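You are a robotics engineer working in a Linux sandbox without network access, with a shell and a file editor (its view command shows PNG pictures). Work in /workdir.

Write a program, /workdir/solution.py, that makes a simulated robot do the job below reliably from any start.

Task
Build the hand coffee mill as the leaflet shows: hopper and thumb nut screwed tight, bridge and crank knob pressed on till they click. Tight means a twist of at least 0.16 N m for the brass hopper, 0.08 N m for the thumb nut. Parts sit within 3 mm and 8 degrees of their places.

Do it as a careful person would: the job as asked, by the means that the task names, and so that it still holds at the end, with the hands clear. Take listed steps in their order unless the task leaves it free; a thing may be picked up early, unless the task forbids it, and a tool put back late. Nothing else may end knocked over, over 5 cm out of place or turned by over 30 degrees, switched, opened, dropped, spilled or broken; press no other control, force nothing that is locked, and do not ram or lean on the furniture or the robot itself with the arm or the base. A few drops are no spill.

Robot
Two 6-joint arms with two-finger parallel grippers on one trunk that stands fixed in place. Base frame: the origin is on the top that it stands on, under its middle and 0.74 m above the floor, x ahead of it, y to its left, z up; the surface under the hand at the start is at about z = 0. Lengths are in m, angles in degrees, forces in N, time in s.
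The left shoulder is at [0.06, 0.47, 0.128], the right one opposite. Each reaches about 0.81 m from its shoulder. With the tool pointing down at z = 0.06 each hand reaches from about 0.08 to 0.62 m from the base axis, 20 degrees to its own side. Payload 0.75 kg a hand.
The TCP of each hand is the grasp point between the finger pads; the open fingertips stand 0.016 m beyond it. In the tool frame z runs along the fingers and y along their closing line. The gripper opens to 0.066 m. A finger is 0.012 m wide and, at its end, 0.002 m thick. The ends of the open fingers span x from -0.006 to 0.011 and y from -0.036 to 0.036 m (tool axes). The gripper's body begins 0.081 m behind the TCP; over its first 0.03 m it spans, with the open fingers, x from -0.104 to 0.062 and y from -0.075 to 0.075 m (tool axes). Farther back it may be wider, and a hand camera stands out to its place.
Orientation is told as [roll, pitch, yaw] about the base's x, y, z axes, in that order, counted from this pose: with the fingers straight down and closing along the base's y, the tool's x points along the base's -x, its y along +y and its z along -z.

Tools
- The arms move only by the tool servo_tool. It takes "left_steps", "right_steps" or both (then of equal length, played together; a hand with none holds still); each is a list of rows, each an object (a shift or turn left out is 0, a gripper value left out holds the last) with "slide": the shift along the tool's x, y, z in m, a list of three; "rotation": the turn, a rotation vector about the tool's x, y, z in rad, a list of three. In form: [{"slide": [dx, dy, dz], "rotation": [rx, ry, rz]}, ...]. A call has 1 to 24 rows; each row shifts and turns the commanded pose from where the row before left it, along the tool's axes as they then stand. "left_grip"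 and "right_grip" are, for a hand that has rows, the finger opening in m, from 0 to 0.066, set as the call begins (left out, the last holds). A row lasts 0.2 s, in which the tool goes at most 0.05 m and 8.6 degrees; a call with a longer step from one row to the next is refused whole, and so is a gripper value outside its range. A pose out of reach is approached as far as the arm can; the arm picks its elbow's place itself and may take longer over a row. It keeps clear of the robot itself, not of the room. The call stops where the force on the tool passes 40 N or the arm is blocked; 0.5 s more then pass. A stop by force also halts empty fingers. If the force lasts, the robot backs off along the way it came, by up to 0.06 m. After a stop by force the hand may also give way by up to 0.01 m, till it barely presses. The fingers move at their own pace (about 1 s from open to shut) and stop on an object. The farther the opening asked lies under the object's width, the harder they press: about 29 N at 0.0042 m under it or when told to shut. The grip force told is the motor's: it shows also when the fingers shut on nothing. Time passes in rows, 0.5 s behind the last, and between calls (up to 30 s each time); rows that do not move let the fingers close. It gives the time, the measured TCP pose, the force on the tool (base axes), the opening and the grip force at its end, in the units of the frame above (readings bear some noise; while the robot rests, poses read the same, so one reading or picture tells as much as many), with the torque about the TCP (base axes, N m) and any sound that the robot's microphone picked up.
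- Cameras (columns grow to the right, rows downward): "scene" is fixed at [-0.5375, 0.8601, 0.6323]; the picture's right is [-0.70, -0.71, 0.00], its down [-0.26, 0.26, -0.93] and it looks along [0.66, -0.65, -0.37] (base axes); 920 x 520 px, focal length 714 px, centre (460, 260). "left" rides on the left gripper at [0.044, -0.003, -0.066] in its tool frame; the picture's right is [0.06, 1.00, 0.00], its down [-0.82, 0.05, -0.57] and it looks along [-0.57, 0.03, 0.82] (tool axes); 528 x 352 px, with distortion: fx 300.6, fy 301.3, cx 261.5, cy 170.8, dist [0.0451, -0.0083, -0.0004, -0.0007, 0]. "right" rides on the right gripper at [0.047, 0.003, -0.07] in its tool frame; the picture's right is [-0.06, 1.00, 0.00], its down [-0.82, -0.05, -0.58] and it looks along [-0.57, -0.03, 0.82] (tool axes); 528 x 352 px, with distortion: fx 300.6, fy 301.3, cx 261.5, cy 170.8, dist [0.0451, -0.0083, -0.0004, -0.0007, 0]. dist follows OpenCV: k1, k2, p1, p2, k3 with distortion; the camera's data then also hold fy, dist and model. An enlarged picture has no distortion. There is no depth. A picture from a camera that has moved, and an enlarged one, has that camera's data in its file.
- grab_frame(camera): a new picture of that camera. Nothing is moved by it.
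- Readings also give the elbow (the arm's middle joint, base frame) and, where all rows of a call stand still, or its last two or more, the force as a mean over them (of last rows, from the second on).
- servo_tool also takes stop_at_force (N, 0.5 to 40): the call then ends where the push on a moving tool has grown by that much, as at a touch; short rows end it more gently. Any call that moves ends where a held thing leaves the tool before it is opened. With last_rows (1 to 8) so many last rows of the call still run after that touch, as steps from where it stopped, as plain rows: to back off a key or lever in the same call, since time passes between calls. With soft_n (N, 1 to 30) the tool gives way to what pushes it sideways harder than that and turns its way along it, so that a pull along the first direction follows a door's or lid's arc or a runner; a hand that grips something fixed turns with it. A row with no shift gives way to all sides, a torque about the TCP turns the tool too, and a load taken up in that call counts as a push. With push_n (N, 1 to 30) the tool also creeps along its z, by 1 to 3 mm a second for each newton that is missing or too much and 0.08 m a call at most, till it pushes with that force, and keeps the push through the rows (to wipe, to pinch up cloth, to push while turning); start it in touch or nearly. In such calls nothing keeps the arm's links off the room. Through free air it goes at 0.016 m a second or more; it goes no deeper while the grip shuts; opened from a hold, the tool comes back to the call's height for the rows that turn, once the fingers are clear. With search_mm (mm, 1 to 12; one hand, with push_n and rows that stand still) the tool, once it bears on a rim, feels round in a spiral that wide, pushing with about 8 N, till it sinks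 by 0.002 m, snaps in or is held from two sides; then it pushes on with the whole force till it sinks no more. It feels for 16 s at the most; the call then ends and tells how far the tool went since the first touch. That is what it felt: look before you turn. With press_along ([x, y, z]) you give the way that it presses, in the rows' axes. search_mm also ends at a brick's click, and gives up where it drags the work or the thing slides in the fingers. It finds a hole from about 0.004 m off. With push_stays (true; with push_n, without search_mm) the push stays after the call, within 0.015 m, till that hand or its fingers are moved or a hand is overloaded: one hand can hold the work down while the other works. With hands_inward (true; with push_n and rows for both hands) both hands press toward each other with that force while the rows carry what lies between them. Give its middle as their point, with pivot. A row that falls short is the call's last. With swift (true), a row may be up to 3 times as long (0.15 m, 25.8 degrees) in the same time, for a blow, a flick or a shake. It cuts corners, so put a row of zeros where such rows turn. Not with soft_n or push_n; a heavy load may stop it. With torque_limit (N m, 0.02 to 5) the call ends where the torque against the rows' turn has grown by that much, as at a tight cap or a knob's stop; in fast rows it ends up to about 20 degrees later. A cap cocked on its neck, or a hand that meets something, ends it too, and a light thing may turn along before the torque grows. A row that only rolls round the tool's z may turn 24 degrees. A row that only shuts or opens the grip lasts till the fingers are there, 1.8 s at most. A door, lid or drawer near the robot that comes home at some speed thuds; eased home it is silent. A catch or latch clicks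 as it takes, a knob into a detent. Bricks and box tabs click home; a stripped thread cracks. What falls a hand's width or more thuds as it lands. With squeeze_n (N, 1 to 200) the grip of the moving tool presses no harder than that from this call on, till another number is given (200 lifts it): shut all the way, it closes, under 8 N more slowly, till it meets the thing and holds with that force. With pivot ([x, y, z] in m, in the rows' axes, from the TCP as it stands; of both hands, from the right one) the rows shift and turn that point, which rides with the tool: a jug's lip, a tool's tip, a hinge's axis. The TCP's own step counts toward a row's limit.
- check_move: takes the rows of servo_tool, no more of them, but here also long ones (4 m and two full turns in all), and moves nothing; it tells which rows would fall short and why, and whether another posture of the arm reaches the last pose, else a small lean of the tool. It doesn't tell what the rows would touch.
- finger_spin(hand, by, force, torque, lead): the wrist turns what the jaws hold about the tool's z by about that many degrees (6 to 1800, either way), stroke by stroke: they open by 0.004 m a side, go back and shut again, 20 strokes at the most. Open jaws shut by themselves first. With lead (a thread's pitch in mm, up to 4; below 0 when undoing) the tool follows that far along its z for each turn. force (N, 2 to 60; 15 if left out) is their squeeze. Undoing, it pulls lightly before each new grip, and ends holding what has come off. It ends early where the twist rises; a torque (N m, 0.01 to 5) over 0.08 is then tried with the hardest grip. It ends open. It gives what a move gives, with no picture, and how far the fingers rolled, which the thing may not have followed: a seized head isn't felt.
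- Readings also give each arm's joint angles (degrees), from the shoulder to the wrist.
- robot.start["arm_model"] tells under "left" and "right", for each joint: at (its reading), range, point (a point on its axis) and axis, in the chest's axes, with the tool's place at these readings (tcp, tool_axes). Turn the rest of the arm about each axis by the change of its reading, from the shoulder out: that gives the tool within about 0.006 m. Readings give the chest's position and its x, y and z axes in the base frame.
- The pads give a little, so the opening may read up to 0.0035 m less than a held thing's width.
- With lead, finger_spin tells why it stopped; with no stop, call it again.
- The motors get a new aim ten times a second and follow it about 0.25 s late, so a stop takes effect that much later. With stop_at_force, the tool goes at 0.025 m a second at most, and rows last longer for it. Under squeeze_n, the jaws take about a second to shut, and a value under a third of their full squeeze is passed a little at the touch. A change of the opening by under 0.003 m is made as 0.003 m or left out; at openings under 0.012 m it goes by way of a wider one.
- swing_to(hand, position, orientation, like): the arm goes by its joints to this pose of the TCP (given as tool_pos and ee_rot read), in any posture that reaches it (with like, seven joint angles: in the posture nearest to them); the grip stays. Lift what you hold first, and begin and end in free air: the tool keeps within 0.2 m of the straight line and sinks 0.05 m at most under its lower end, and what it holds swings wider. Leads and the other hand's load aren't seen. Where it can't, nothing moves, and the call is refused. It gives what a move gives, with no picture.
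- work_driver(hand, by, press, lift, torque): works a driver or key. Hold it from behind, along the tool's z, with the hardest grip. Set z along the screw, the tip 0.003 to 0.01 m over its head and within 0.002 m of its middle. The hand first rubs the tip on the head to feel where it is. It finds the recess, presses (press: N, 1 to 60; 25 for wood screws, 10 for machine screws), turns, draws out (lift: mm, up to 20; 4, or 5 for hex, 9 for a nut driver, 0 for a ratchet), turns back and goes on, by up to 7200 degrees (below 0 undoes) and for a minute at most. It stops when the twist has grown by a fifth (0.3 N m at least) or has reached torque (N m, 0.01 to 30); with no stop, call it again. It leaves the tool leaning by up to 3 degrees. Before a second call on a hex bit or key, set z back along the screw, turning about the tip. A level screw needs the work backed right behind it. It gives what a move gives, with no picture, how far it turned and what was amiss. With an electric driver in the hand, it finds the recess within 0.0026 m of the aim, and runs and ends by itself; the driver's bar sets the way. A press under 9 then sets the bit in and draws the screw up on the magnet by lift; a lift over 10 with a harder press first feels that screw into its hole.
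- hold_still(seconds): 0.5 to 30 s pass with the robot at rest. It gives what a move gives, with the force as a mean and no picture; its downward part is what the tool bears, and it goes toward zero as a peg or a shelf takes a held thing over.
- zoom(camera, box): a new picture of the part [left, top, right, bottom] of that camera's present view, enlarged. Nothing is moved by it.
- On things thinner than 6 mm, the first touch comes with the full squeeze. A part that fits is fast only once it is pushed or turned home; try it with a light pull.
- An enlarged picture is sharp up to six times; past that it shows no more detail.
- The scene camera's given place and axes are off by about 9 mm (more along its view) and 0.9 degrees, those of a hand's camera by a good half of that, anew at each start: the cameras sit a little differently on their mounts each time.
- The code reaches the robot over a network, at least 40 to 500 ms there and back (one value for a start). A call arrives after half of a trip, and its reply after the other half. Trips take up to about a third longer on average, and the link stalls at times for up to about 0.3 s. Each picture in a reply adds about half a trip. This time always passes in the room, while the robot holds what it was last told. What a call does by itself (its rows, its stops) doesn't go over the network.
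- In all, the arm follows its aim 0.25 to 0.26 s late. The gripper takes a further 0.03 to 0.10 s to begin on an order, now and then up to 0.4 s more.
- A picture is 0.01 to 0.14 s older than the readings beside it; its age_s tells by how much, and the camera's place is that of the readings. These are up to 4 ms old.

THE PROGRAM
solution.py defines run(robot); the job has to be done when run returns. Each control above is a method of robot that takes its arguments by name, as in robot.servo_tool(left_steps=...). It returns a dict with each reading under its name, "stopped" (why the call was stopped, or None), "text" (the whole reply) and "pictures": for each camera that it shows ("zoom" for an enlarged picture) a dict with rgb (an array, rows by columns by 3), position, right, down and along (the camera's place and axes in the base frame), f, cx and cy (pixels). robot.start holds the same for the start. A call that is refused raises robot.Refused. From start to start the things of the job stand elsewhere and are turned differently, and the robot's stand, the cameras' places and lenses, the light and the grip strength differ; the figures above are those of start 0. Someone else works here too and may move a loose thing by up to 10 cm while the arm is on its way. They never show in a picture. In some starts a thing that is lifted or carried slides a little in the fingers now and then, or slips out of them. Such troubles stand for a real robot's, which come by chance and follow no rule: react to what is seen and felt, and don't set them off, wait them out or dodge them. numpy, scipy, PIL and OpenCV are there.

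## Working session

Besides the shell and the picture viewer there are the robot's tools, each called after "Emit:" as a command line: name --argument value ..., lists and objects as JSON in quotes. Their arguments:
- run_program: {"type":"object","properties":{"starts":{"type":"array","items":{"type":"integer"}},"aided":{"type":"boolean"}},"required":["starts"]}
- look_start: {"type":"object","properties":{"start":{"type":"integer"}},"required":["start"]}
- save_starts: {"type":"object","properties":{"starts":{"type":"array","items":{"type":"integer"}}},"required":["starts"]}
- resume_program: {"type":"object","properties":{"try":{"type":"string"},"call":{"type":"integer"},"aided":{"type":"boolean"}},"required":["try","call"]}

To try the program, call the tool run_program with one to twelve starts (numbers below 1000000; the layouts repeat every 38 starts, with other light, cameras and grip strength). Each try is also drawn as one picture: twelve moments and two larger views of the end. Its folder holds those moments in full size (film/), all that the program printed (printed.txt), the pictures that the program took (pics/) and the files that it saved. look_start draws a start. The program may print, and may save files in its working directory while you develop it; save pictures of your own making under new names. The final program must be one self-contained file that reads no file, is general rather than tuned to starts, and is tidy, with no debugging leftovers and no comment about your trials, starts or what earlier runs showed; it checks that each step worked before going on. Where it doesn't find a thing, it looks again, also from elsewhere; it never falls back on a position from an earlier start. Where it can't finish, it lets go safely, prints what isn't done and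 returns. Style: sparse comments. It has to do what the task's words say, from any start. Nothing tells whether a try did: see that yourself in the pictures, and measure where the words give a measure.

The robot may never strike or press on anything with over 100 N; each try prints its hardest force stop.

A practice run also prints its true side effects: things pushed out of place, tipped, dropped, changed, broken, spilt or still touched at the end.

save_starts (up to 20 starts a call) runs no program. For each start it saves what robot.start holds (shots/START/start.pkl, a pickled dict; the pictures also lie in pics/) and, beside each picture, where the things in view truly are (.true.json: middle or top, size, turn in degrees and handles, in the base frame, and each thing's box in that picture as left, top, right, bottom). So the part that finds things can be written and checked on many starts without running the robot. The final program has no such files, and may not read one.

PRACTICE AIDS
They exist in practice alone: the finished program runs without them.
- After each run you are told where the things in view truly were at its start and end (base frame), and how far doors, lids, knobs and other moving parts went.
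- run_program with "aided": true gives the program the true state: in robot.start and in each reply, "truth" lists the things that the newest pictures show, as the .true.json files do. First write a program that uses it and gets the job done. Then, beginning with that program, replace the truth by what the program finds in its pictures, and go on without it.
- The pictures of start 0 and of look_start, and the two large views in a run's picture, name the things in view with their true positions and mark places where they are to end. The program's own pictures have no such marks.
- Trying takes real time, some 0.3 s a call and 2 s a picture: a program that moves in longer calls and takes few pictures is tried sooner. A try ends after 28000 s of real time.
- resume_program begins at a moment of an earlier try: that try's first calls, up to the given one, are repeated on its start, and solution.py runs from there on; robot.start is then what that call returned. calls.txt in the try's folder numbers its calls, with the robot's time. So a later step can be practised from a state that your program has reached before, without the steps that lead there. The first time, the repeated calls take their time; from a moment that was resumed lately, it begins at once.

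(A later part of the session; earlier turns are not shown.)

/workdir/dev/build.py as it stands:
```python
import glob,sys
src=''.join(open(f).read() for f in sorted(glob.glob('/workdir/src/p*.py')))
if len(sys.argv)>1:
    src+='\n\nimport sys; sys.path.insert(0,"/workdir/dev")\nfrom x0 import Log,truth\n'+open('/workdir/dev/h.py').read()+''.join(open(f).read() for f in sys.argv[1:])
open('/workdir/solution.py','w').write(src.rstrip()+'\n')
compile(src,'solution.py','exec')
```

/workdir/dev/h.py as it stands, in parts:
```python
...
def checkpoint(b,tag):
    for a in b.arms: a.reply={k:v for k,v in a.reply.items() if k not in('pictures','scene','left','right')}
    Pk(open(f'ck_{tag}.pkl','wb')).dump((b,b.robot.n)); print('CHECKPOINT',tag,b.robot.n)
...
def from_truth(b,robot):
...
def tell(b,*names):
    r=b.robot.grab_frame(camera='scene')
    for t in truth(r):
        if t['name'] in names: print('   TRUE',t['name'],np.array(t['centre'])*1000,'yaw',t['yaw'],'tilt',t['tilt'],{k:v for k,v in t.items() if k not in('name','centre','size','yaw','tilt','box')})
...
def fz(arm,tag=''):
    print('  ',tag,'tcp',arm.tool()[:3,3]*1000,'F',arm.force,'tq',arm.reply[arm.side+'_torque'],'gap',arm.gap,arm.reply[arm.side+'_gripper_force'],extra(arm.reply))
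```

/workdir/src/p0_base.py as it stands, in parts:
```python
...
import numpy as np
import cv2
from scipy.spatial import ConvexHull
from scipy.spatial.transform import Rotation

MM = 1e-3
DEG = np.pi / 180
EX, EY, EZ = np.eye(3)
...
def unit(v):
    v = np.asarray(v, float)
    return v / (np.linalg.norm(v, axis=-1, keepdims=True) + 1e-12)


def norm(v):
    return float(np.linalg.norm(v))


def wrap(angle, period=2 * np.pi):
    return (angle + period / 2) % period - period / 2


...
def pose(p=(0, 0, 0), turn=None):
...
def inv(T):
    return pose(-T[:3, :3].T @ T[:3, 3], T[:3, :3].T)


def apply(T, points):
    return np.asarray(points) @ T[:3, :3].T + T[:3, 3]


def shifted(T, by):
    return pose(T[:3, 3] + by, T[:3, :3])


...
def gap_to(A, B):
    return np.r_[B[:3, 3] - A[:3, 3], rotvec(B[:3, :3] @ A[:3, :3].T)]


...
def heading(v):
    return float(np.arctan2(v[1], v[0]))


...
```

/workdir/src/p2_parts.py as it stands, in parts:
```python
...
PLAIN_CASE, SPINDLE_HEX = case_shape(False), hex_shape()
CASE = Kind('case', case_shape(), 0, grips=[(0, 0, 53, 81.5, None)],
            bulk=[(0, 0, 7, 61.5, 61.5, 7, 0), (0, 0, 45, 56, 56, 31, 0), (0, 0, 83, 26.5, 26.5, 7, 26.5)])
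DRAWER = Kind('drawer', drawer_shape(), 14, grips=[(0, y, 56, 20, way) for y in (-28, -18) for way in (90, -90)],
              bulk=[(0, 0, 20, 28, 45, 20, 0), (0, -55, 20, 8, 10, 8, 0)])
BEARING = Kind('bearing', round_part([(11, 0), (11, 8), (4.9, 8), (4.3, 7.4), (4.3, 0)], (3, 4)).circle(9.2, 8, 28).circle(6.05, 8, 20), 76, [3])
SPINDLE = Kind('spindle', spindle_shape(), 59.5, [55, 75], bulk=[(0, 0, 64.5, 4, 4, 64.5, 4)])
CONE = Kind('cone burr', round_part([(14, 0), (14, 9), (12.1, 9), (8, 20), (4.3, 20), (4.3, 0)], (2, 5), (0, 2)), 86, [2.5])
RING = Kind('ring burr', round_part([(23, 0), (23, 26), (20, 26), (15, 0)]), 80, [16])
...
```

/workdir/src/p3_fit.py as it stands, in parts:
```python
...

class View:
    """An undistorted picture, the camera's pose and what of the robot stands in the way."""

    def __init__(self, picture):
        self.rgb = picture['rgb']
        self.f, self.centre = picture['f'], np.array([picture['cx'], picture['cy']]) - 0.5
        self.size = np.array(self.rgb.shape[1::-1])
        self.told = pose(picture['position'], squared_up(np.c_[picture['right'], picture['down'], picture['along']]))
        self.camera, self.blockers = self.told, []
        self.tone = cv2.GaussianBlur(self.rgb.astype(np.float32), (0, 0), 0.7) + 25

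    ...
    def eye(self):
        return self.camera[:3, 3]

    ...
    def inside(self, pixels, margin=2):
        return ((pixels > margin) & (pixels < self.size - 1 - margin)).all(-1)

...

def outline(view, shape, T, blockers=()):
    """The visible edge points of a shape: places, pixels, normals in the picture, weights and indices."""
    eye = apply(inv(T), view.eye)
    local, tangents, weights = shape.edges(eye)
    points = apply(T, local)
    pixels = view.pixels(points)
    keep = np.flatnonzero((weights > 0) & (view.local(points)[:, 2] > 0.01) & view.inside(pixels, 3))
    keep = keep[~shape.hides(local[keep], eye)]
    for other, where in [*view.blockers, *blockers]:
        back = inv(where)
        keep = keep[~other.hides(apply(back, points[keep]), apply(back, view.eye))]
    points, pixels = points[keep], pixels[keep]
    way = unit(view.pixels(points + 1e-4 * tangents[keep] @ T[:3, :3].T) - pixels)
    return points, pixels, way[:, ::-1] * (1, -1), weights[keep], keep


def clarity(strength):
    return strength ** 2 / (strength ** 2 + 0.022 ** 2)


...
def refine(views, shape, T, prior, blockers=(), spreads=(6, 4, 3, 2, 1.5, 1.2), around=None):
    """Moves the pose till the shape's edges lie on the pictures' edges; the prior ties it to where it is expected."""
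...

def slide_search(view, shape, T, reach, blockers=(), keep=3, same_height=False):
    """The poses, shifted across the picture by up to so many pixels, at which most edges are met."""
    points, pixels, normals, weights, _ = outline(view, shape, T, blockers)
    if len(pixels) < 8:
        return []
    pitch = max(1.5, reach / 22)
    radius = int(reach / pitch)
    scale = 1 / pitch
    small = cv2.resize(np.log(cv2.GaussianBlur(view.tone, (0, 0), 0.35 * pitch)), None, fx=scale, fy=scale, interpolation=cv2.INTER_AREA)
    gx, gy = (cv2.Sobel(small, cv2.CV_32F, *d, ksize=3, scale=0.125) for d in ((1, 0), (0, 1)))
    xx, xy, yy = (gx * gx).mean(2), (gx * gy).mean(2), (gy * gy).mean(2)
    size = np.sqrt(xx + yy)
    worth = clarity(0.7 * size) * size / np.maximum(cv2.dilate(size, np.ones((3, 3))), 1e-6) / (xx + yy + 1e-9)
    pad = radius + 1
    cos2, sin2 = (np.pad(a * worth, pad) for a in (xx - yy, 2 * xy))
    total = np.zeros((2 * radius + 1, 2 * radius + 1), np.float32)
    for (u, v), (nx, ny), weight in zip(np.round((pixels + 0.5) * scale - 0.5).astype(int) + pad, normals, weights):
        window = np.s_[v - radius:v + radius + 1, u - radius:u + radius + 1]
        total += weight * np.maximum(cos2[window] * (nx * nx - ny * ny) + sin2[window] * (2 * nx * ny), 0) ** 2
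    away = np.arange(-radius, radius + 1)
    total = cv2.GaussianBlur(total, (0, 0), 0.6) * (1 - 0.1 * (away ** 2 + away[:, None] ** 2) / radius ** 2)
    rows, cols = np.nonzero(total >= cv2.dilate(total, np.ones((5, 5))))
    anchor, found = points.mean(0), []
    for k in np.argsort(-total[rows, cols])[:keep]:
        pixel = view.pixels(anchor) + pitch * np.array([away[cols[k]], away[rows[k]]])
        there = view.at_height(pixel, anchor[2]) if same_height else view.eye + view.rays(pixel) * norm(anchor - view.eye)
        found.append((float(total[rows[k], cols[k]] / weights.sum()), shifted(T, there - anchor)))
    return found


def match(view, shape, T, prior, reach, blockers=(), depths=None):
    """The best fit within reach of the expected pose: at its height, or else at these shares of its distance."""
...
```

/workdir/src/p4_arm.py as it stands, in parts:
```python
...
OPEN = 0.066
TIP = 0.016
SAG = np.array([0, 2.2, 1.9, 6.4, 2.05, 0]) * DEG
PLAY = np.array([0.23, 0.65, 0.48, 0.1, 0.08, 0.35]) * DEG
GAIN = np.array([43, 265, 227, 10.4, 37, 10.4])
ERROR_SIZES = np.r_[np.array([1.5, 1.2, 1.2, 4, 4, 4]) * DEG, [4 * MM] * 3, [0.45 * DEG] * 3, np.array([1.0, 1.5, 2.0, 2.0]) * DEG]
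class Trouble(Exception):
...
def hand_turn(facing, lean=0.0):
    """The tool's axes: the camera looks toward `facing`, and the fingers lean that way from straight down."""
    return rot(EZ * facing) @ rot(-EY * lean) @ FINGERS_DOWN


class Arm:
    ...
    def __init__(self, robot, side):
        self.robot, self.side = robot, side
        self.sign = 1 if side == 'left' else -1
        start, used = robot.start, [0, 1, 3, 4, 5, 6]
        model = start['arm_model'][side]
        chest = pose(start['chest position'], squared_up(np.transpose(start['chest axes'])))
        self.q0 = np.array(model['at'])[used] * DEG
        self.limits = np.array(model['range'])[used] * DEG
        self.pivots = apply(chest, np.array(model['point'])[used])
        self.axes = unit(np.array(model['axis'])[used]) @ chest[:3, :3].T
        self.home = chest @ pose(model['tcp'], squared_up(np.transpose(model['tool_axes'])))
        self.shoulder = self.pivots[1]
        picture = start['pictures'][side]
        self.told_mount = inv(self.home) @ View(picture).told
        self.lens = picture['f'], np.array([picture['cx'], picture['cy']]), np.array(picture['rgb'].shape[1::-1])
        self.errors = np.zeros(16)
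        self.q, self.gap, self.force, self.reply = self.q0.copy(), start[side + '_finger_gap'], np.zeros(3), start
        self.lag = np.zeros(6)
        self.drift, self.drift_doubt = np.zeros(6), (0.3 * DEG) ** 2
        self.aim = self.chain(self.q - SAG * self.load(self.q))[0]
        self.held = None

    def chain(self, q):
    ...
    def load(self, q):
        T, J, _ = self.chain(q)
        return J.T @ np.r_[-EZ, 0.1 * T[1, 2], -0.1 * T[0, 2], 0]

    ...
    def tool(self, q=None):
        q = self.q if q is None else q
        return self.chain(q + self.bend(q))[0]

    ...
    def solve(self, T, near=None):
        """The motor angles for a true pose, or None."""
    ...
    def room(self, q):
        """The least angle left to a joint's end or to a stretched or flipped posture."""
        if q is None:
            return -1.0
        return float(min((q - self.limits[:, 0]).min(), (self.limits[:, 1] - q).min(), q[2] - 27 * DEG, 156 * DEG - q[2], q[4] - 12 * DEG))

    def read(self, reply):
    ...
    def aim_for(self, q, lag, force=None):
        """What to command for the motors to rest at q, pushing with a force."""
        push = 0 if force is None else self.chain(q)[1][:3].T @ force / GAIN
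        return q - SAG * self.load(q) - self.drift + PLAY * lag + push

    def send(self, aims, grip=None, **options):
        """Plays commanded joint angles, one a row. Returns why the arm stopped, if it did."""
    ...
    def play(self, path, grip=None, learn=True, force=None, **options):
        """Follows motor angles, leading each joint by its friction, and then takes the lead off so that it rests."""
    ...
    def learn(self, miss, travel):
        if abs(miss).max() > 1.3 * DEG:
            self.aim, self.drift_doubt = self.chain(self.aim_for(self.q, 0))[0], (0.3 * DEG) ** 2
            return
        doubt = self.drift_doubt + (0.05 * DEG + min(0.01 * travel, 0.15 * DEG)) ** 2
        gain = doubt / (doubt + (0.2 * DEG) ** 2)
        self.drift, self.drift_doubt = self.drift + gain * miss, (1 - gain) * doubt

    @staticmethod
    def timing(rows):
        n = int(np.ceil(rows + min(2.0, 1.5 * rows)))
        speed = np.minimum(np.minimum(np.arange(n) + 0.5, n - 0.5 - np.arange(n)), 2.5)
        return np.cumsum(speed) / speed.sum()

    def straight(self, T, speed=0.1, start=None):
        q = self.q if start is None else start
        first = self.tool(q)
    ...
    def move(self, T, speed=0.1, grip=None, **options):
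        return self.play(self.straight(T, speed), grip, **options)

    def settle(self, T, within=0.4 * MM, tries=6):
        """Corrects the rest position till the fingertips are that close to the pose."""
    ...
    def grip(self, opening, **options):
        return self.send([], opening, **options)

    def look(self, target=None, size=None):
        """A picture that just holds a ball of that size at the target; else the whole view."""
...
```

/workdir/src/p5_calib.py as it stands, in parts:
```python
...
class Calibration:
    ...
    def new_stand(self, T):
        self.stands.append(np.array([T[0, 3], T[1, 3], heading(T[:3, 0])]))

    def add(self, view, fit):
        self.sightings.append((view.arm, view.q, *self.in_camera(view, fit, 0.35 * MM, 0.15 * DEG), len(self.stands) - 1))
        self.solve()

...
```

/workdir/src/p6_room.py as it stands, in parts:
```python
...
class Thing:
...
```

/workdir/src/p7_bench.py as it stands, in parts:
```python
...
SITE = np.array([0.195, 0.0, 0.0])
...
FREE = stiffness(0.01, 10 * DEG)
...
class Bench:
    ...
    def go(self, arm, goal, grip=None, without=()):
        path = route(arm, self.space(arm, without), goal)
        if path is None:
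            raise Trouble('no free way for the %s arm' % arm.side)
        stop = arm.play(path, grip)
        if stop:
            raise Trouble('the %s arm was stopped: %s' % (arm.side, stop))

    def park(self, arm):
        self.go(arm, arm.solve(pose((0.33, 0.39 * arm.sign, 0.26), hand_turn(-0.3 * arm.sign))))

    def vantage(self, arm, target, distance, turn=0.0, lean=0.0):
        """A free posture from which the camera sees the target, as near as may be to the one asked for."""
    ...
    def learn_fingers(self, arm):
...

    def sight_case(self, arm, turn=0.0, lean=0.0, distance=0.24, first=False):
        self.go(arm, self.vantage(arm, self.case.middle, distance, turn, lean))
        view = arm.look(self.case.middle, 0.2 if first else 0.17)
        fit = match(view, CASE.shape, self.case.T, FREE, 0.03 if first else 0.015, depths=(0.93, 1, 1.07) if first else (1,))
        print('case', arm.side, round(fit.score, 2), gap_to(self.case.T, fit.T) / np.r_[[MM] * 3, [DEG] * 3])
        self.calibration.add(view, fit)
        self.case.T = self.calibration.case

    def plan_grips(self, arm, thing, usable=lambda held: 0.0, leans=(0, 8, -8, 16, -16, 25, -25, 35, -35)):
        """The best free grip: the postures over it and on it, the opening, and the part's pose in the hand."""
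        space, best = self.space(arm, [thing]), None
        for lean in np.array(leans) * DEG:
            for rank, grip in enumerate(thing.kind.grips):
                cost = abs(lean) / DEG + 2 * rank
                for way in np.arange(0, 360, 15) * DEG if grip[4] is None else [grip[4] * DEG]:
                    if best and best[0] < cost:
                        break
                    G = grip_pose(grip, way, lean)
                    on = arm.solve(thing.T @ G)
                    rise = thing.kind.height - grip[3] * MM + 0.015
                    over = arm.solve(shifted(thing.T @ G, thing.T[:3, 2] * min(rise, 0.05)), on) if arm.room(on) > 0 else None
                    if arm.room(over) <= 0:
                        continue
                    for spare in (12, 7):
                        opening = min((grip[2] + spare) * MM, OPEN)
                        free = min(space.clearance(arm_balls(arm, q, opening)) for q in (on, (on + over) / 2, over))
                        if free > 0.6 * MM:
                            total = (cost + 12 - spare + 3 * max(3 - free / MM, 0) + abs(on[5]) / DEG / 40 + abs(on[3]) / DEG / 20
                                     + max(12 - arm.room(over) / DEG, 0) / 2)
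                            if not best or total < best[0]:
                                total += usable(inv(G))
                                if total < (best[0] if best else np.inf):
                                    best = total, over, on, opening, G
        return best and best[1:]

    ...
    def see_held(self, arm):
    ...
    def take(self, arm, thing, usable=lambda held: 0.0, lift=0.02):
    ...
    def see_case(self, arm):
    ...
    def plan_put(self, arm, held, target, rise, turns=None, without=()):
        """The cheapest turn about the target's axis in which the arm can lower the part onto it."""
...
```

```bash
cd /workdir
python3 - <<'E'
s=open('src/p4_arm.py').read()
s=s.replace("SAG = np.array([0, 2.2, 1.9, 6.4, 2.05, 0]) * DEG","SAG = np.array([0, 2.5, 1.95, 6.4, 2.05, 0]) * DEG")
s=s.replace("PLAY = np.array([0.23, 0.65, 0.48, 0.1, 0.08, 0.35]) * DEG","PLAY = np.array([0.25, 0.12, 0.1, 0.12, 0.06, 0.32]) * DEG\nLOADED_PLAY = np.array([0, 1.2, 1.1, 0, 0, 0]) * DEG")
s=s.replace("""        self.drift, self.drift_doubt = np.zeros(6), (0.3 * DEG) ** 2
""","""        self.drift = np.zeros((6, 2))
        self.drift_doubt = np.tile(np.diag([0.25, 0.1]) ** 2 * DEG ** 2, (6, 1, 1))
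""")
s=s.replace("""        return q - SAG * self.load(q) - self.drift + PLAY * lag + push
""","""        load = self.load(q)
        return q - SAG * load - self.drift[:, 0] + (PLAY + LOADED_PLAY * abs(load) + self.drift[:, 1]) * lag + push
""")
a=s.index("        self.lag = np.zeros(6)\n        stop = self.send"); b=s.index("    @staticmethod")
s=s[:a]+'''        lag, self.lag = self.lag, np.zeros(6)
        stop = self.send(aims + aims[-1:] * 2 + [self.aim_for(before, self.lag, force)], grip, **options)
        if learn and not stop and force is None:
            self.learn(start, before, lag)
        return stop

    def learn(self, start, goal, lag):
        """Updates each joint's sag and friction from where it came to rest."""
        miss = self.q - goal
        if abs(miss).max() > 1.4 * DEG:
            self.aim = self.chain(self.aim_for(self.q, 0))[0]
            return
        stirred = np.maximum(abs(goal - start), abs(self.q - start)) > 0.1 * DEG
        for j in np.flatnonzero(stirred & (abs(lag) > 0.99)):
            doubt = self.drift_doubt[j] + np.diag([0.04 * DEG + min(0.01 * abs(goal - start).max(), 0.12 * DEG), 0.015 * DEG]) ** 2
            h = np.array([1, -lag[j]])
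            gain = doubt @ h / (h @ doubt @ h + JITTER[j] ** 2)
            self.drift[j] += gain * miss[j]
            self.drift_doubt[j] = doubt - np.outer(gain, h @ doubt)

'''+s[b:]
s=s.replace("GAIN = np","JITTER = np.array([0.07, 0.12, 0.22, 0.2, 0.25, 0.2]) * DEG\nGAIN = np")
open('src/p4_arm.py','w').write(s)

s=open('src/p3_fit.py').read()
s=s.replace("self.camera, self.blockers = self.told, []","self.camera, self.blockers, self.grains = self.told, [], {}")
s=s.replace('''

def outline(''','''
    def grain(self, pitch):
        """The direction of the edges, doubled and weighed by how clear they are, in cells of so many pixels."""
        if pitch not in self.grains:
            soft = np.log(cv2.GaussianBlur(self.tone, (0, 0), 0.35 * pitch))
            small = cv2.resize(soft, None, fx=1 / pitch, fy=1 / pitch, interpolation=cv2.INTER_AREA)
            gx, gy = (cv2.Sobel(small, cv2.CV_32F, *d, ksize=3, scale=0.125) for d in ((1, 0), (0, 1)))
            xx, xy, yy = (gx * gx).mean(2), (gx * gy).mean(2), (gy * gy).mean(2)
            size = np.sqrt(xx + yy)
            worth = clarity(0.7 * size) * size / np.maximum(cv2.dilate(size, np.ones((3, 3))), 1e-6) / (xx + yy + 1e-9)
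            self.grains[pitch] = [np.pad(a * worth, SLIDE + 2) for a in (xx - yy, 2 * xy)]
        return self.grains[pitch]


def outline(''')
s=s.replace("class View:","SLIDE = 24\n\n\nclass View:")
a=s.index("def slide_search("); b=s.index("    away = np.arange(-radius")
s=s[:a]+'''def slide_search(view, shape, T, reach, blockers=(), keep=3, same_height=False, finest=1.5):
    """The poses, shifted across the picture by up to so many pixels, at which most edges are met."""
    points, pixels, normals, weights, _ = outline(view, shape, T, blockers)
    if len(pixels) < 12:
        return []
    pitch = max(finest, np.ceil(2 * reach / SLIDE) / 2)
    radius = max(int(reach / pitch), 1)
    u, v = (np.round((pixels + 0.5) / pitch - 0.5).astype(int) + SLIDE + 2 - radius).T
    cos2, sin2 = (sliding_window_view(a, (2 * radius + 1,) * 2)[v, u] for a in view.grain(pitch))
    nx, ny = normals.T.astype(np.float32)[..., None, None]
    total = np.tensordot(weights.astype(np.float32), np.maximum(cos2 * (nx * nx - ny * ny) + sin2 * (2 * nx * ny), 0) ** 2, 1)
'''+s[b:]
open('src/p3_fit.py','w').write(s)
s=open('src/p0_base.py').read()
s=s.replace("import cv2\n","import cv2\nfrom numpy.lib.stride_tricks import sliding_window_view\n")
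open('src/p0_base.py','w').write(s)

s=open('src/p7_bench.py').read()
a=s.index("    def sight_case"); b=s.index("    def plan_grips")
s=s[:a]+'''    def find_case(self, view, around, reach):
        """Searches a picture for the case, in any turn. Of its four like turns, the nearest to the last is given."""
        found, steps = [], np.arange(-reach, reach + 0.01, 0.06)
        for x, y, yaw in product(steps, steps, np.arange(0, 90, 15) * DEG):
            T = pose(around * (1, 1, 0) + (x, y, 0), EZ * yaw)
            if view.inside(view.pixels(apply(T, CASE.middle))):
                pixels = 0.04 * view.f / norm(T[:3, 3] - view.eye)
                found += slide_search(view, PLAIN_CASE, T, pixels, keep=1, same_height=True, finest=3.0)
        found.sort(key=lambda item: -item[0])
        fits = [refine([view], PLAIN_CASE, T, FREE, (), (10, 8, 6, 5, 4, 3, 2, 1.5, 1.2)) for _, T in found[:6]]
        fit = max(fits, key=lambda fit: fit.score * min(fit.count, 150))
        print('find case', [round(s, 2) for s, _ in found[:6]], [round(f.score, 2) for f in fits], fit.T[:3, 3])
        off = heading(fit.T[:3, 0]) - heading(self.case.T[:3, 0])
        fit.T = fit.T @ pose(turn=EZ * (wrap(off, np.pi / 2) - off))
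        return fit

    def sight_case(self, arm, turn=0.0, lean=0.0, distance=0.24, first=False):
        for _ in range(3):
            self.go(arm, self.vantage(arm, self.case.middle, distance, turn, lean))
            view = arm.look(self.case.middle, 0.2 if first else 0.17)
            fit = match(view, CASE.shape, self.case.T, FREE, 0.03 if first else 0.015, depths=(0.93, 1, 1.07) if first else (1,))
            print('case', arm.side, round(fit.score, 2), gap_to(self.case.T, fit.T) / np.r_[[MM] * 3, [DEG] * 3])
            if fit.score > 0.55:
                self.calibration.add(view, fit)
                self.case.T = self.calibration.case
                return
            fit = self.find_case(arm.look(), self.case.middle, 0.12)
            if fit.score > 0.5:
                self.calibration.new_stand(fit.T)
                self.case.T = self.calibration.case
        raise Trouble('the case is not to be seen')

'''+s[b:]
open('src/p7_bench.py','w').write(s)
E
cat > dev/e.py <<'E'
U=np.r_[[MM]*3,[DEG]*3]
def slide(b,arm,goal):
    case=b.case
    def usable(held): return 0 if arm.room(arm.solve(goal@inv(held)))>0.1 else np.inf
    over,on,opening,G=b.plan_grips(arm,case,usable)
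    b.go(arm,over,opening)
    arm.settle(shifted(case.T@G,EZ*0.02),0.8*MM); arm.move(case.T@G,0.04); arm.settle(case.T@G,0.6*MM); fz(arm,'on')
    held=inv(arm.tool())@case.T
    arm.grip(0); fz(arm,'shut')
    g=gap_to(arm.tool()@held,goal)
    arm.move(goal@inv(held),0.06,force=EZ*5+2*unit(g[:3]*(1,1,0))); fz(arm,'drag'); tell(b,'mill case')
    arm.play([arm.q],learn=False); fz(arm,'relax')
    case.T=arm.tool()@held; case.T=pose(case.T[:3,3]*(1,1,0),EZ*heading(case.T[:3,0]))
    arm.grip(OPEN); arm.move(shifted(arm.tool(),EZ*0.04),0.05); tell(b,'mill case')
    b.calibration.new_stand(case.T)
def begin(robot):
    b=Bench(robot); from_truth(b,robot)
    for arm in b.arms: b.learn_fingers(arm)
    b.park(b.right)
    for arm in b.arms:
        for k,(turn,lean,d) in enumerate([(0,10,.26),(55,10,.25),(-50,5,.24),(90,25,.25),(0,35,.27)]):
            b.sight_case(arm,turn*DEG*arm.sign,lean*DEG,d,k==0)
        b.park(arm)
    for _ in range(3):
        slide(b,b.right,pose(SITE,EZ*90*DEG))
        for arm in b.arms[::-1]:
            for k,(turn,lean,d) in enumerate([(0,5,.2),(60,0,.2),(-60,0,.2),(0,0,.26)]):
                b.sight_case(arm,turn*DEG*arm.sign,lean*DEG,d,k==0)
            print(arm.errors[:6]/DEG,arm.errors[6:9]/MM,arm.errors[9:]/DEG,b.calibration.stands)
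            b.park(arm)
        if norm(b.case.T[:3,3]-SITE)<0.02: break
    checkpoint(b,'site'); return b
def drawer(b):
    arm=b.left; th=[t for t in b.loose if t.kind is DRAWER][0]
    seat=lambda out,up=0:b.case.T@pose((0,-0.007-out,0.014+up))
    b.take(arm,th,lambda held:b.plan_put(arm,held,seat(0.1),EZ*0.02,[0])[0]+(0 if held[0,1]<0 else 20))
    b.go(arm,arm.solve(seat(0.11,0.012)@inv(arm.held.T)))
    b.see_case(arm); b.see_held(arm)
    print(arm.settle(seat(0.103,0.0015)@inv(arm.held.T),0.5*MM)); b.see_case(arm); b.see_held(arm)
    rel=lambda:gap_to(np.eye(4),inv(seat(0))@arm.tool()@arm.held.T)/U
    for out,up in ((0.094,0.0015),(0.093,-0.001),(0.085,-0.001),(0.07,-0.001),(0.043,-0.001)):
        arm.move(seat(out,up)@inv(arm.held.T),0.03,learn=False); print(out,rel()); fz(arm); tell(b,'grounds drawer','mill case')
    arm.look(b.case.middle,0.2)
    assert rel()[1]>-60
    arm.grip(OPEN); arm.held=None; arm.move(shifted(arm.tool(),EZ*0.05)); tell(b,'grounds drawer','mill case')
    P=lambda out,z:seat(out)@pose((0,-0.064-0.011,z+0.016),hand_turn(90*DEG))
    arm.move(P(0.065,0.06),grip=0.0); arm.move(P(0.065,0.01))
    for out in (0.03,0.01,0,-0.005,-0.01,-0.015):
        arm.move(P(out,0.01),0.03,learn=False); print(out,gap_to(P(0,0.01),arm.tool())/U); fz(arm); tell(b,'grounds drawer','mill case'); arm.look(b.case.middle,0.2)
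    arm.move(P(0.03,0.01)); arm.move(P(0.03,0.1),grip=OPEN)
    b.built.append(Thing(DRAWER,pose((0,-0.007,0.014))))
    checkpoint(b,'drawer')
def put(b,arm,kind,name,entry,low=-0.001,seat=None,steps=(),release=True,at=(0,0),turns=None):
    seat=kind.seat if seat is None else seat
    th=[t for t in b.loose if t.kind is kind][0]
    target=lambda z:b.case.T@pose((*at,z))
    skip=[b.case]
    b.take(arm,th,lambda held:b.plan_put(arm,held,target(seat+max(low,0)),EZ*(entry-seat-max(low,0)+0.005),turns,skip)[0],0.04 if kind is SPINDLE else 0.02)
    tell(b,name)
    cost,turn=b.plan_put(arm,arm.held.T,target(seat+max(low,0)),EZ*(entry-seat-max(low,0)+0.005),turns,skip)
    P=lambda z:target(z)@pose(turn=EZ*turn)@inv(arm.held.T)
    rel=lambda:gap_to(target(seat)@pose(turn=EZ*turn),arm.tool()@arm.held.T)/U
    b.go(arm,arm.solve(P(max(entry,0.095)+0.012)))
    b.see_case(arm); b.see_held(arm)
    arm.move(P(entry+0.006),0.04); print(rel()); arm.move(P(entry+0.003),0.03); print(rel()); arm.settle(P(entry+0.003),0.6*MM,4); print(rel())
    checkpoint(b,name.replace(' ','_')+'_over')
    for z in (*steps,seat+low):
        arm.move(P(z),0.03,learn=False); print('to',z,rel()); fz(arm); tell(b,name)
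    b.see_held(arm); b.see_case(arm); print(rel())
    if release: let_go(b,arm,name,seat)
    return P
def let_go(b,arm,name,seat):
    kind=arm.held.kind
    arm.play([arm.q],learn=False); arm.grip(arm.gap+0.008); fz(arm,'open'); arm.held=None; tell(b,name)
    X=arm.tool(); arm.move(shifted(X,EZ*max(0.02,(0.215 if any(t.kind is SPINDLE for t in b.built) or kind is SPINDLE else 0.13)-X[2,3])),0.06); tell(b,name,'mill case')
    b.built.append(Thing(kind,pose((0,0,seat)))); arm.look(apply(b.case.T,(0,0,seat)),0.1)
    checkpoint(b,name.replace(' ','_'))
E
cat > dev/t5.py <<'E'
def run(robot):
    robot=Log(robot); b=begin(robot); drawer(b)
    put(b,b.left,BEARING,'ball bearing',0.080,0)
    put(b,b.left,SPINDLE,'spindle',0.084,steps=(0.079,0.07))
    put(b,b.left,CONE,'cone burr',0.189,0.007,steps=(0.18,0.168,0.14))
    put(b,b.left,RING,'ring burr',0.189,steps=(0.15,0.11,0.093,0.087))
E
python3 dev/build.py dev/e.py dev/t5.py
```

```text
(no output)
```

Emit:
run_program --starts '[14]' --aided true

```text
start 14: the program crashed; ended at 193 s after 103 calls; force stops 0; side effects: mill drawer is still touched; picture: runs/013_start14/film.png
truly, at the start (base frame, m): mill case middle [0.332, -0.009, 0.045], turned 43.0 degrees; grounds drawer middle [0.245, 0.271, 0.029], turned -90.0 degrees; ball bearing middle [0.173, 0.213, 0.004], turned 102.0 degrees; ball bearing middle [0.225, 0.183, 0.013], turned -171.0 degrees; spindle middle [0.445, 0.348, 0.074], turned -90.0 degrees; cone burr middle [0.479, 0.391, 0.019], turned 158.0 degrees; ring burr middle [0.496, 0.234, 0.022], turned 116.0 degrees; hopper lid middle [0.27, -0.262, 0.015], turned 105.0 degrees; spacer middle [0.081, -0.3, 0.004], turned -41.0 degrees; crank middle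 [0.336, -0.197, 0.022], turned 2.0 degrees; brass hopper middle [0.403, 0.252, 0.04], turned -73.0 degrees; bearing bridge middle [0.159, -0.158, 0.007], turned 100.0 degrees; thumb nut middle [0.363, -0.305, 0.017], turned 18.0 degrees; crank knob middle [0.42, -0.382, 0.025], turned 144.0 degrees; crank board middle [0.371, -0.256, 0.008], turned -87.0 degrees; burr board middle [0.359, 0.263, 0.017], turned -90.0 degrees
truly, at the end (base frame, m): mill case middle [0.19, 0.002, 0.045], turned 99.0 degrees; grounds drawer middle [0.294, 0.018, 0.034], turned 95.0 degrees; ball bearing middle [0.173, 0.213, 0.004], turned 102.0 degrees; ball bearing middle [0.225, 0.183, 0.013], turned -171.0 degrees; spindle middle [0.445, 0.348, 0.074], turned -90.0 degrees; cone burr middle [0.479, 0.391, 0.019], turned 158.0 degrees; ring burr middle [0.496, 0.234, 0.022], turned 116.0 degrees; hopper lid middle [0.27, -0.262, 0.015], turned 105.0 degrees; spacer middle [0.081, -0.3, 0.004], turned -41.0 degrees; crank middle [0.336, -0.197, 0.022], turned 2.0 degrees; brass hopper middle [0.403, 0.252, 0.04], turned -73.0 degrees; bearing bridge middle [0.159, -0.158, 0.007], turned 100.0 degrees; thumb nut middle [0.363, -0.305, 0.017], turned 18.0 degrees; crank knob middle [0.42, -0.382, 0.025], turned 144.0 degrees; burr board middle [0.359, 0.263, 0.017], turned -90.0 degrees; crank board middle [0.371, -0.256, 0.008], turned -87.0 degrees
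 drawer 0.79 176 [-2.72 -0.59 -0.96  0.11  0.34  0.04]
see drawer 0.64 170 [-0.6   0.54  0.47  0.04  0.17  0.03]
at grip [ 0.12 -0.04 -0.25]
held drawer 0.69 163 [-0.44 -0.12 -0.75 -0.11 -0.33  0.56] gap 0.055
case 0.88 34 [ 0.23 -0.9   0.2  -0.06 -0.05  0.19]
held drawer 0.65 164 [-0.03 -0.27  0.06  0.19 -0.1   0.08] gap 0.055
0.0004551389334973675
case 0.78 32 [-0.37  0.17  0.24 -0.01 -0.03  0.34]
held drawer 0.64 163 [-0.03 -0.03  0.05  0.07 -0.05  0.02] gap 0.055
0.094 [ -0.52 -92.7   -0.47  -0.05  -0.17  -0.32]
    tcp [324.03   7.06  50.  ] F [ 5.4 -9.3 -1. ] tq [0.11, 0.09, -0.01] gap 0.055 32.5 []
   TRUE mill case [202.   2.  45.] yaw 92.0 tilt 0 {'foot_top_z': [0.0, 0.09]}
   TRUE grounds drawer [311.   7.  34.] yaw 92.0 tilt 0 {'foot_top_z': [0.014, 0.054]}
0.093 [  0.11 -92.6   -0.36   0.15  -0.07  -0.12]
    tcp [324.02   7.85  50.01] F [-1.   2.7 -1.9] tq [-0.05, -0.03, 0.04] gap 0.055 32.9 []
   TRUE mill case [202.   2.  45.] yaw 92.0 tilt 0 {'foot_top_z': [0.0, 0.09]}
   TRUE grounds drawer [311.   8.  34.] yaw 93.0 tilt 0 {'foot_top_z': [0.014, 0.054]}
0.085 [  0.8  -90.53  -0.48  -0.27   0.11   0.39]
    tcp [321.64   8.77  50.08] F [ 7.1 -9.   1.1] tq [0.23, 0.25, -0.02] gap 0.055 32.9 []
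   TRUE mill case [202.   2.  45.] yaw 92.0 tilt 0 {'foot_top_z': [0.0, 0.09]}
   TRUE grounds drawer [308.   8.  34.] yaw 93.0 tilt 0 {'foot_top_z': [0.014, 0.054]}
0.07 [  5.35 -90.35  -0.46  -0.99   0.26   1.51]
    tcp [320.76  13.89  50.41] F [10.8 -5.9 -1.2] tq [0.0, 0.11, -0.13] gap 0.055 32.9 []
   TRUE mill case [201.   2.  45.] yaw 93.0 tilt 0 {'foot_top_z': [0.0, 0.09]}
   TRUE grounds drawer [308.  13.  34.] yaw 94.0 tilt 1 {'foot_top_z': [0.014, 0.055]}
0.043 [ 10.77 -76.22  -0.81  -1.71  -0.23   2.36]
    tcp [305.91  18.68  50.37] F [10.7 -1.9  1.1] tq [0.1, -0.09, -0.34] gap 0.055 33.0 []
   TRUE mill case [190.   2.  45.] yaw 99.0 tilt 0 {'foot_top_z': [0.0, 0.09]}
   TRUE grounds drawer [294.  18.  34.] yaw 95.0 tilt 0 {'foot_top_z': [0.014, 0.054]}
Traceback (most recent call last):
  File "solution.py", line 1215, in run
    robot=Log(robot); b=begin(robot); drawer(b)
                                      ~~~~~~^^^
  File "solution.py", line 1180, in drawer
    assert rel()[1]>-60
           ^^^^^^^^^^^^
AssertionError
```

```bash
cd /workdir; tail -n +15 runs/013_start14/printed.txt | sed "s/{'foot_top_z': //" | cut -c1-170
```

```text
   on tcp [329.37  -6.68  97.62] F [-1.  -1.8 -2.1] tq [0.12, 0.0, 0.05] gap 0.0659 0.1 []
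   shut tcp [328.78  -6.27  97.63] F [-5.  -8.5 -0.3] tq [0.26, 0.1, -0.03] gap 0.0521 33.1 []
   drag tcp [197.38   1.29  96.8 ] F [7.3 7.7 0.3] tq [-0.13, -0.34, -0.11] gap 0.0517 31.3 []
   TRUE mill case [202.   2.  45.] yaw 92.0 tilt 0 [0.0, 0.09]}
   relax tcp [197.38   1.09  96.69] F [ 1.8  7.6 -0.2] tq [-0.13, -0.29, -0.04] gap 0.0517 31.8 []
   TRUE mill case [202.   2.  45.] yaw 92.0 tilt 0 [0.0, 0.09]}
case right 0.79 [1.3  2.63 0.03 0.07 0.06 3.15]
case right 0.85 [-0.71 -0.06 -0.01  0.05 -0.13 -0.14]
case right 0.82 [ 0.27  0.83 -0.06  0.1   0.08 -0.05]
case right 0.84 [-0.29 -0.16  0.05  0.03  0.12  0.04]
[-0.45 -0.55  0.37  1.17  1.09 -2.35] [-1.79 -2.24 11.98] [ 0.12  0.36 -0.04  0.4   0.04  0.49  0.5 ] [array([ 0.33, -0.01,  0.75]), array([0.2 , 0.  , 1.61])]
case left 0.79 [-0.31  0.89  0.07  0.07  0.12 -0.09]
case left 0.83 [ 0.41 -0.3   0.1   0.16 -0.25  0.02]
case left 0.79 [0.13 0.2  0.18 0.03 0.01 0.15]
case left 0.81 [-0.16  0.27  0.17  0.01  0.1  -0.06]
[-0.26 -0.15 -0.03  1.05  1.07  0.43] [-7.78 -1.4  -0.39] [-0.35  0.26  0.2   0.16 -0.2  -0.41  0.22] [array([ 0.33, -0.01,  0.75]), array([0.2 , 0.  , 1.61])]
CHECKPOINT site 72
see drawer 0.79 176 [-2.72 -0.59 -0.96  0.11  0.34  0.04]
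see drawer 0.64 170 [-0.6   0.54  0.47  0.04  0.17  0.03]
at grip [ 0.12 -0.04 -0.25]
held drawer 0.69 163 [-0.44 -0.12 -0.75 -0.11 -0.33  0.56] gap 0.055
case 0.88 34 [ 0.23 -0.9   0.2  -0.06 -0.05  0.19]
held drawer 0.65 164 [-0.03 -0.27  0.06  0.19 -0.1   0.08] gap 0.055
0.0004551389334973675
case 0.78 32 [-0.37  0.17  0.24 -0.01 -0.03  0.34]
held drawer 0.64 163 [-0.03 -0.03  0.05  0.07 -0.05  0.02] gap 0.055
0.094 [ -0.52 -92.7   -0.47  -0.05  -0.17  -0.32]
    tcp [324.03   7.06  50.  ] F [ 5.4 -9.3 -1. ] tq [0.11, 0.09, -0.01] gap 0.055 32.5 []
   TRUE mill case [202.   2.  45.] yaw 92.0 tilt 0 [0.0, 0.09]}
   TRUE grounds drawer [311.   7.  34.] yaw 92.0 tilt 0 [0.014, 0.054]}
0.093 [  0.11 -92.6   -0.36   0.15  -0.07  -0.12]
    tcp [324.02   7.85  50.01] F [-1.   2.7 -1.9] tq [-0.05, -0.03, 0.04] gap 0.055 32.9 []
   TRUE mill case [202.   2.  45.] yaw 92.0 tilt 0 [0.0, 0.09]}
   TRUE grounds drawer [311.   8.  34.] yaw 93.0 tilt 0 [0.014, 0.054]}
0.085 [  0.8  -90.53  -0.48  -0.27   0.11   0.39]
    tcp [321.64   8.77  50.08] F [ 7.1 -9.   1.1] tq [0.23, 0.25, -0.02] gap 0.055 32.9 []
   TRUE mill case [202.   2.  45.] yaw 92.0 tilt 0 [0.0, 0.09]}
   TRUE grounds drawer [308.   8.  34.] yaw 93.0 tilt 0 [0.014, 0.054]}
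0.07 [  5.35 -90.35  -0.46  -0.99   0.26   1.51]
    tcp [320.76  13.89  50.41] F [10.8 -5.9 -1.2] tq [0.0, 0.11, -0.13] gap 0.055 32.9 []
   TRUE mill case [201.   2.  45.] yaw 93.0 tilt 0 [0.0, 0.09]}
   TRUE grounds drawer [308.  13.  34.] yaw 94.0 tilt 1 [0.014, 0.055]}
0.043 [ 10.77 -76.22  -0.81  -1.71  -0.23   2.36]
    tcp [305.91  18.68  50.37] F [10.7 -1.9  1.1] tq [0.1, -0.09, -0.34] gap 0.055 33.0 []
   TRUE mill case [190.   2.  45.] yaw 99.0 tilt 0 [0.0, 0.09]}
   TRUE grounds drawer [294.  18.  34.] yaw 95.0 tilt 0 [0.014, 0.054]}
Traceback (most recent call last):
  File "solution.py", line 1215, in run
    robot=Log(robot); b=begin(robot); drawer(b)
                                      ~~~~~~^^^
  File "solution.py", line 1180, in drawer
    assert rel()[1]>-60
           ^^^^^^^^^^^^
AssertionError
```

```bash
cd /workdir && wc -l src/*.py dev/*.py && ls runs
```

```text
    90 src/p0_base.py
   113 src/p1_shape.py
   106 src/p2_parts.py
   170 src/p3_fit.py
   240 src/p4_arm.py
    70 src/p5_calib.py
   116 src/p6_room.py
   190 src/p7_bench.py
    14 dev/a1.py
    16 dev/a10.py
    16 dev/a11.py
    18 dev/a12.py
    15 dev/a13.py
    46 dev/a14.py
     9 dev/a15.py
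    25 dev/a16.py
    14 dev/a17.py
    30 dev/a18.py
    12 dev/a19.py
     6 dev/a2.py
    28 dev/a20.py
     4 dev/a21.py
    13 dev/a22.py
    21 dev/a23.py
    24 dev/a24.py
    14 dev/a25.py
     6 dev/a26.py
     6 dev/a27.py
    31 dev/a28.py
    37 dev/a3.py
    23 dev/a4.py
    38 dev/a5.py
     6 dev/a6.py
    44 dev/a7.py
    31 dev/a8.py
    12 dev/a9.py
     6 dev/build.py
    77 dev/e.py
    37 dev/h.py
    18 dev/mont.py
    72 dev/shapes0.py
    59 dev/t1.py
    30 dev/t2.py
    31 dev/t3.py
    49 dev/t4.py
     6 dev/t5.py
    40 dev/vz.py
    67 dev/x0.py
  2146 total
002_start1
004_start0
005_start1000
006_start1000
007_start13
008_start14
009_start14
010_start14
011_start14
012_start14
013_start14
```

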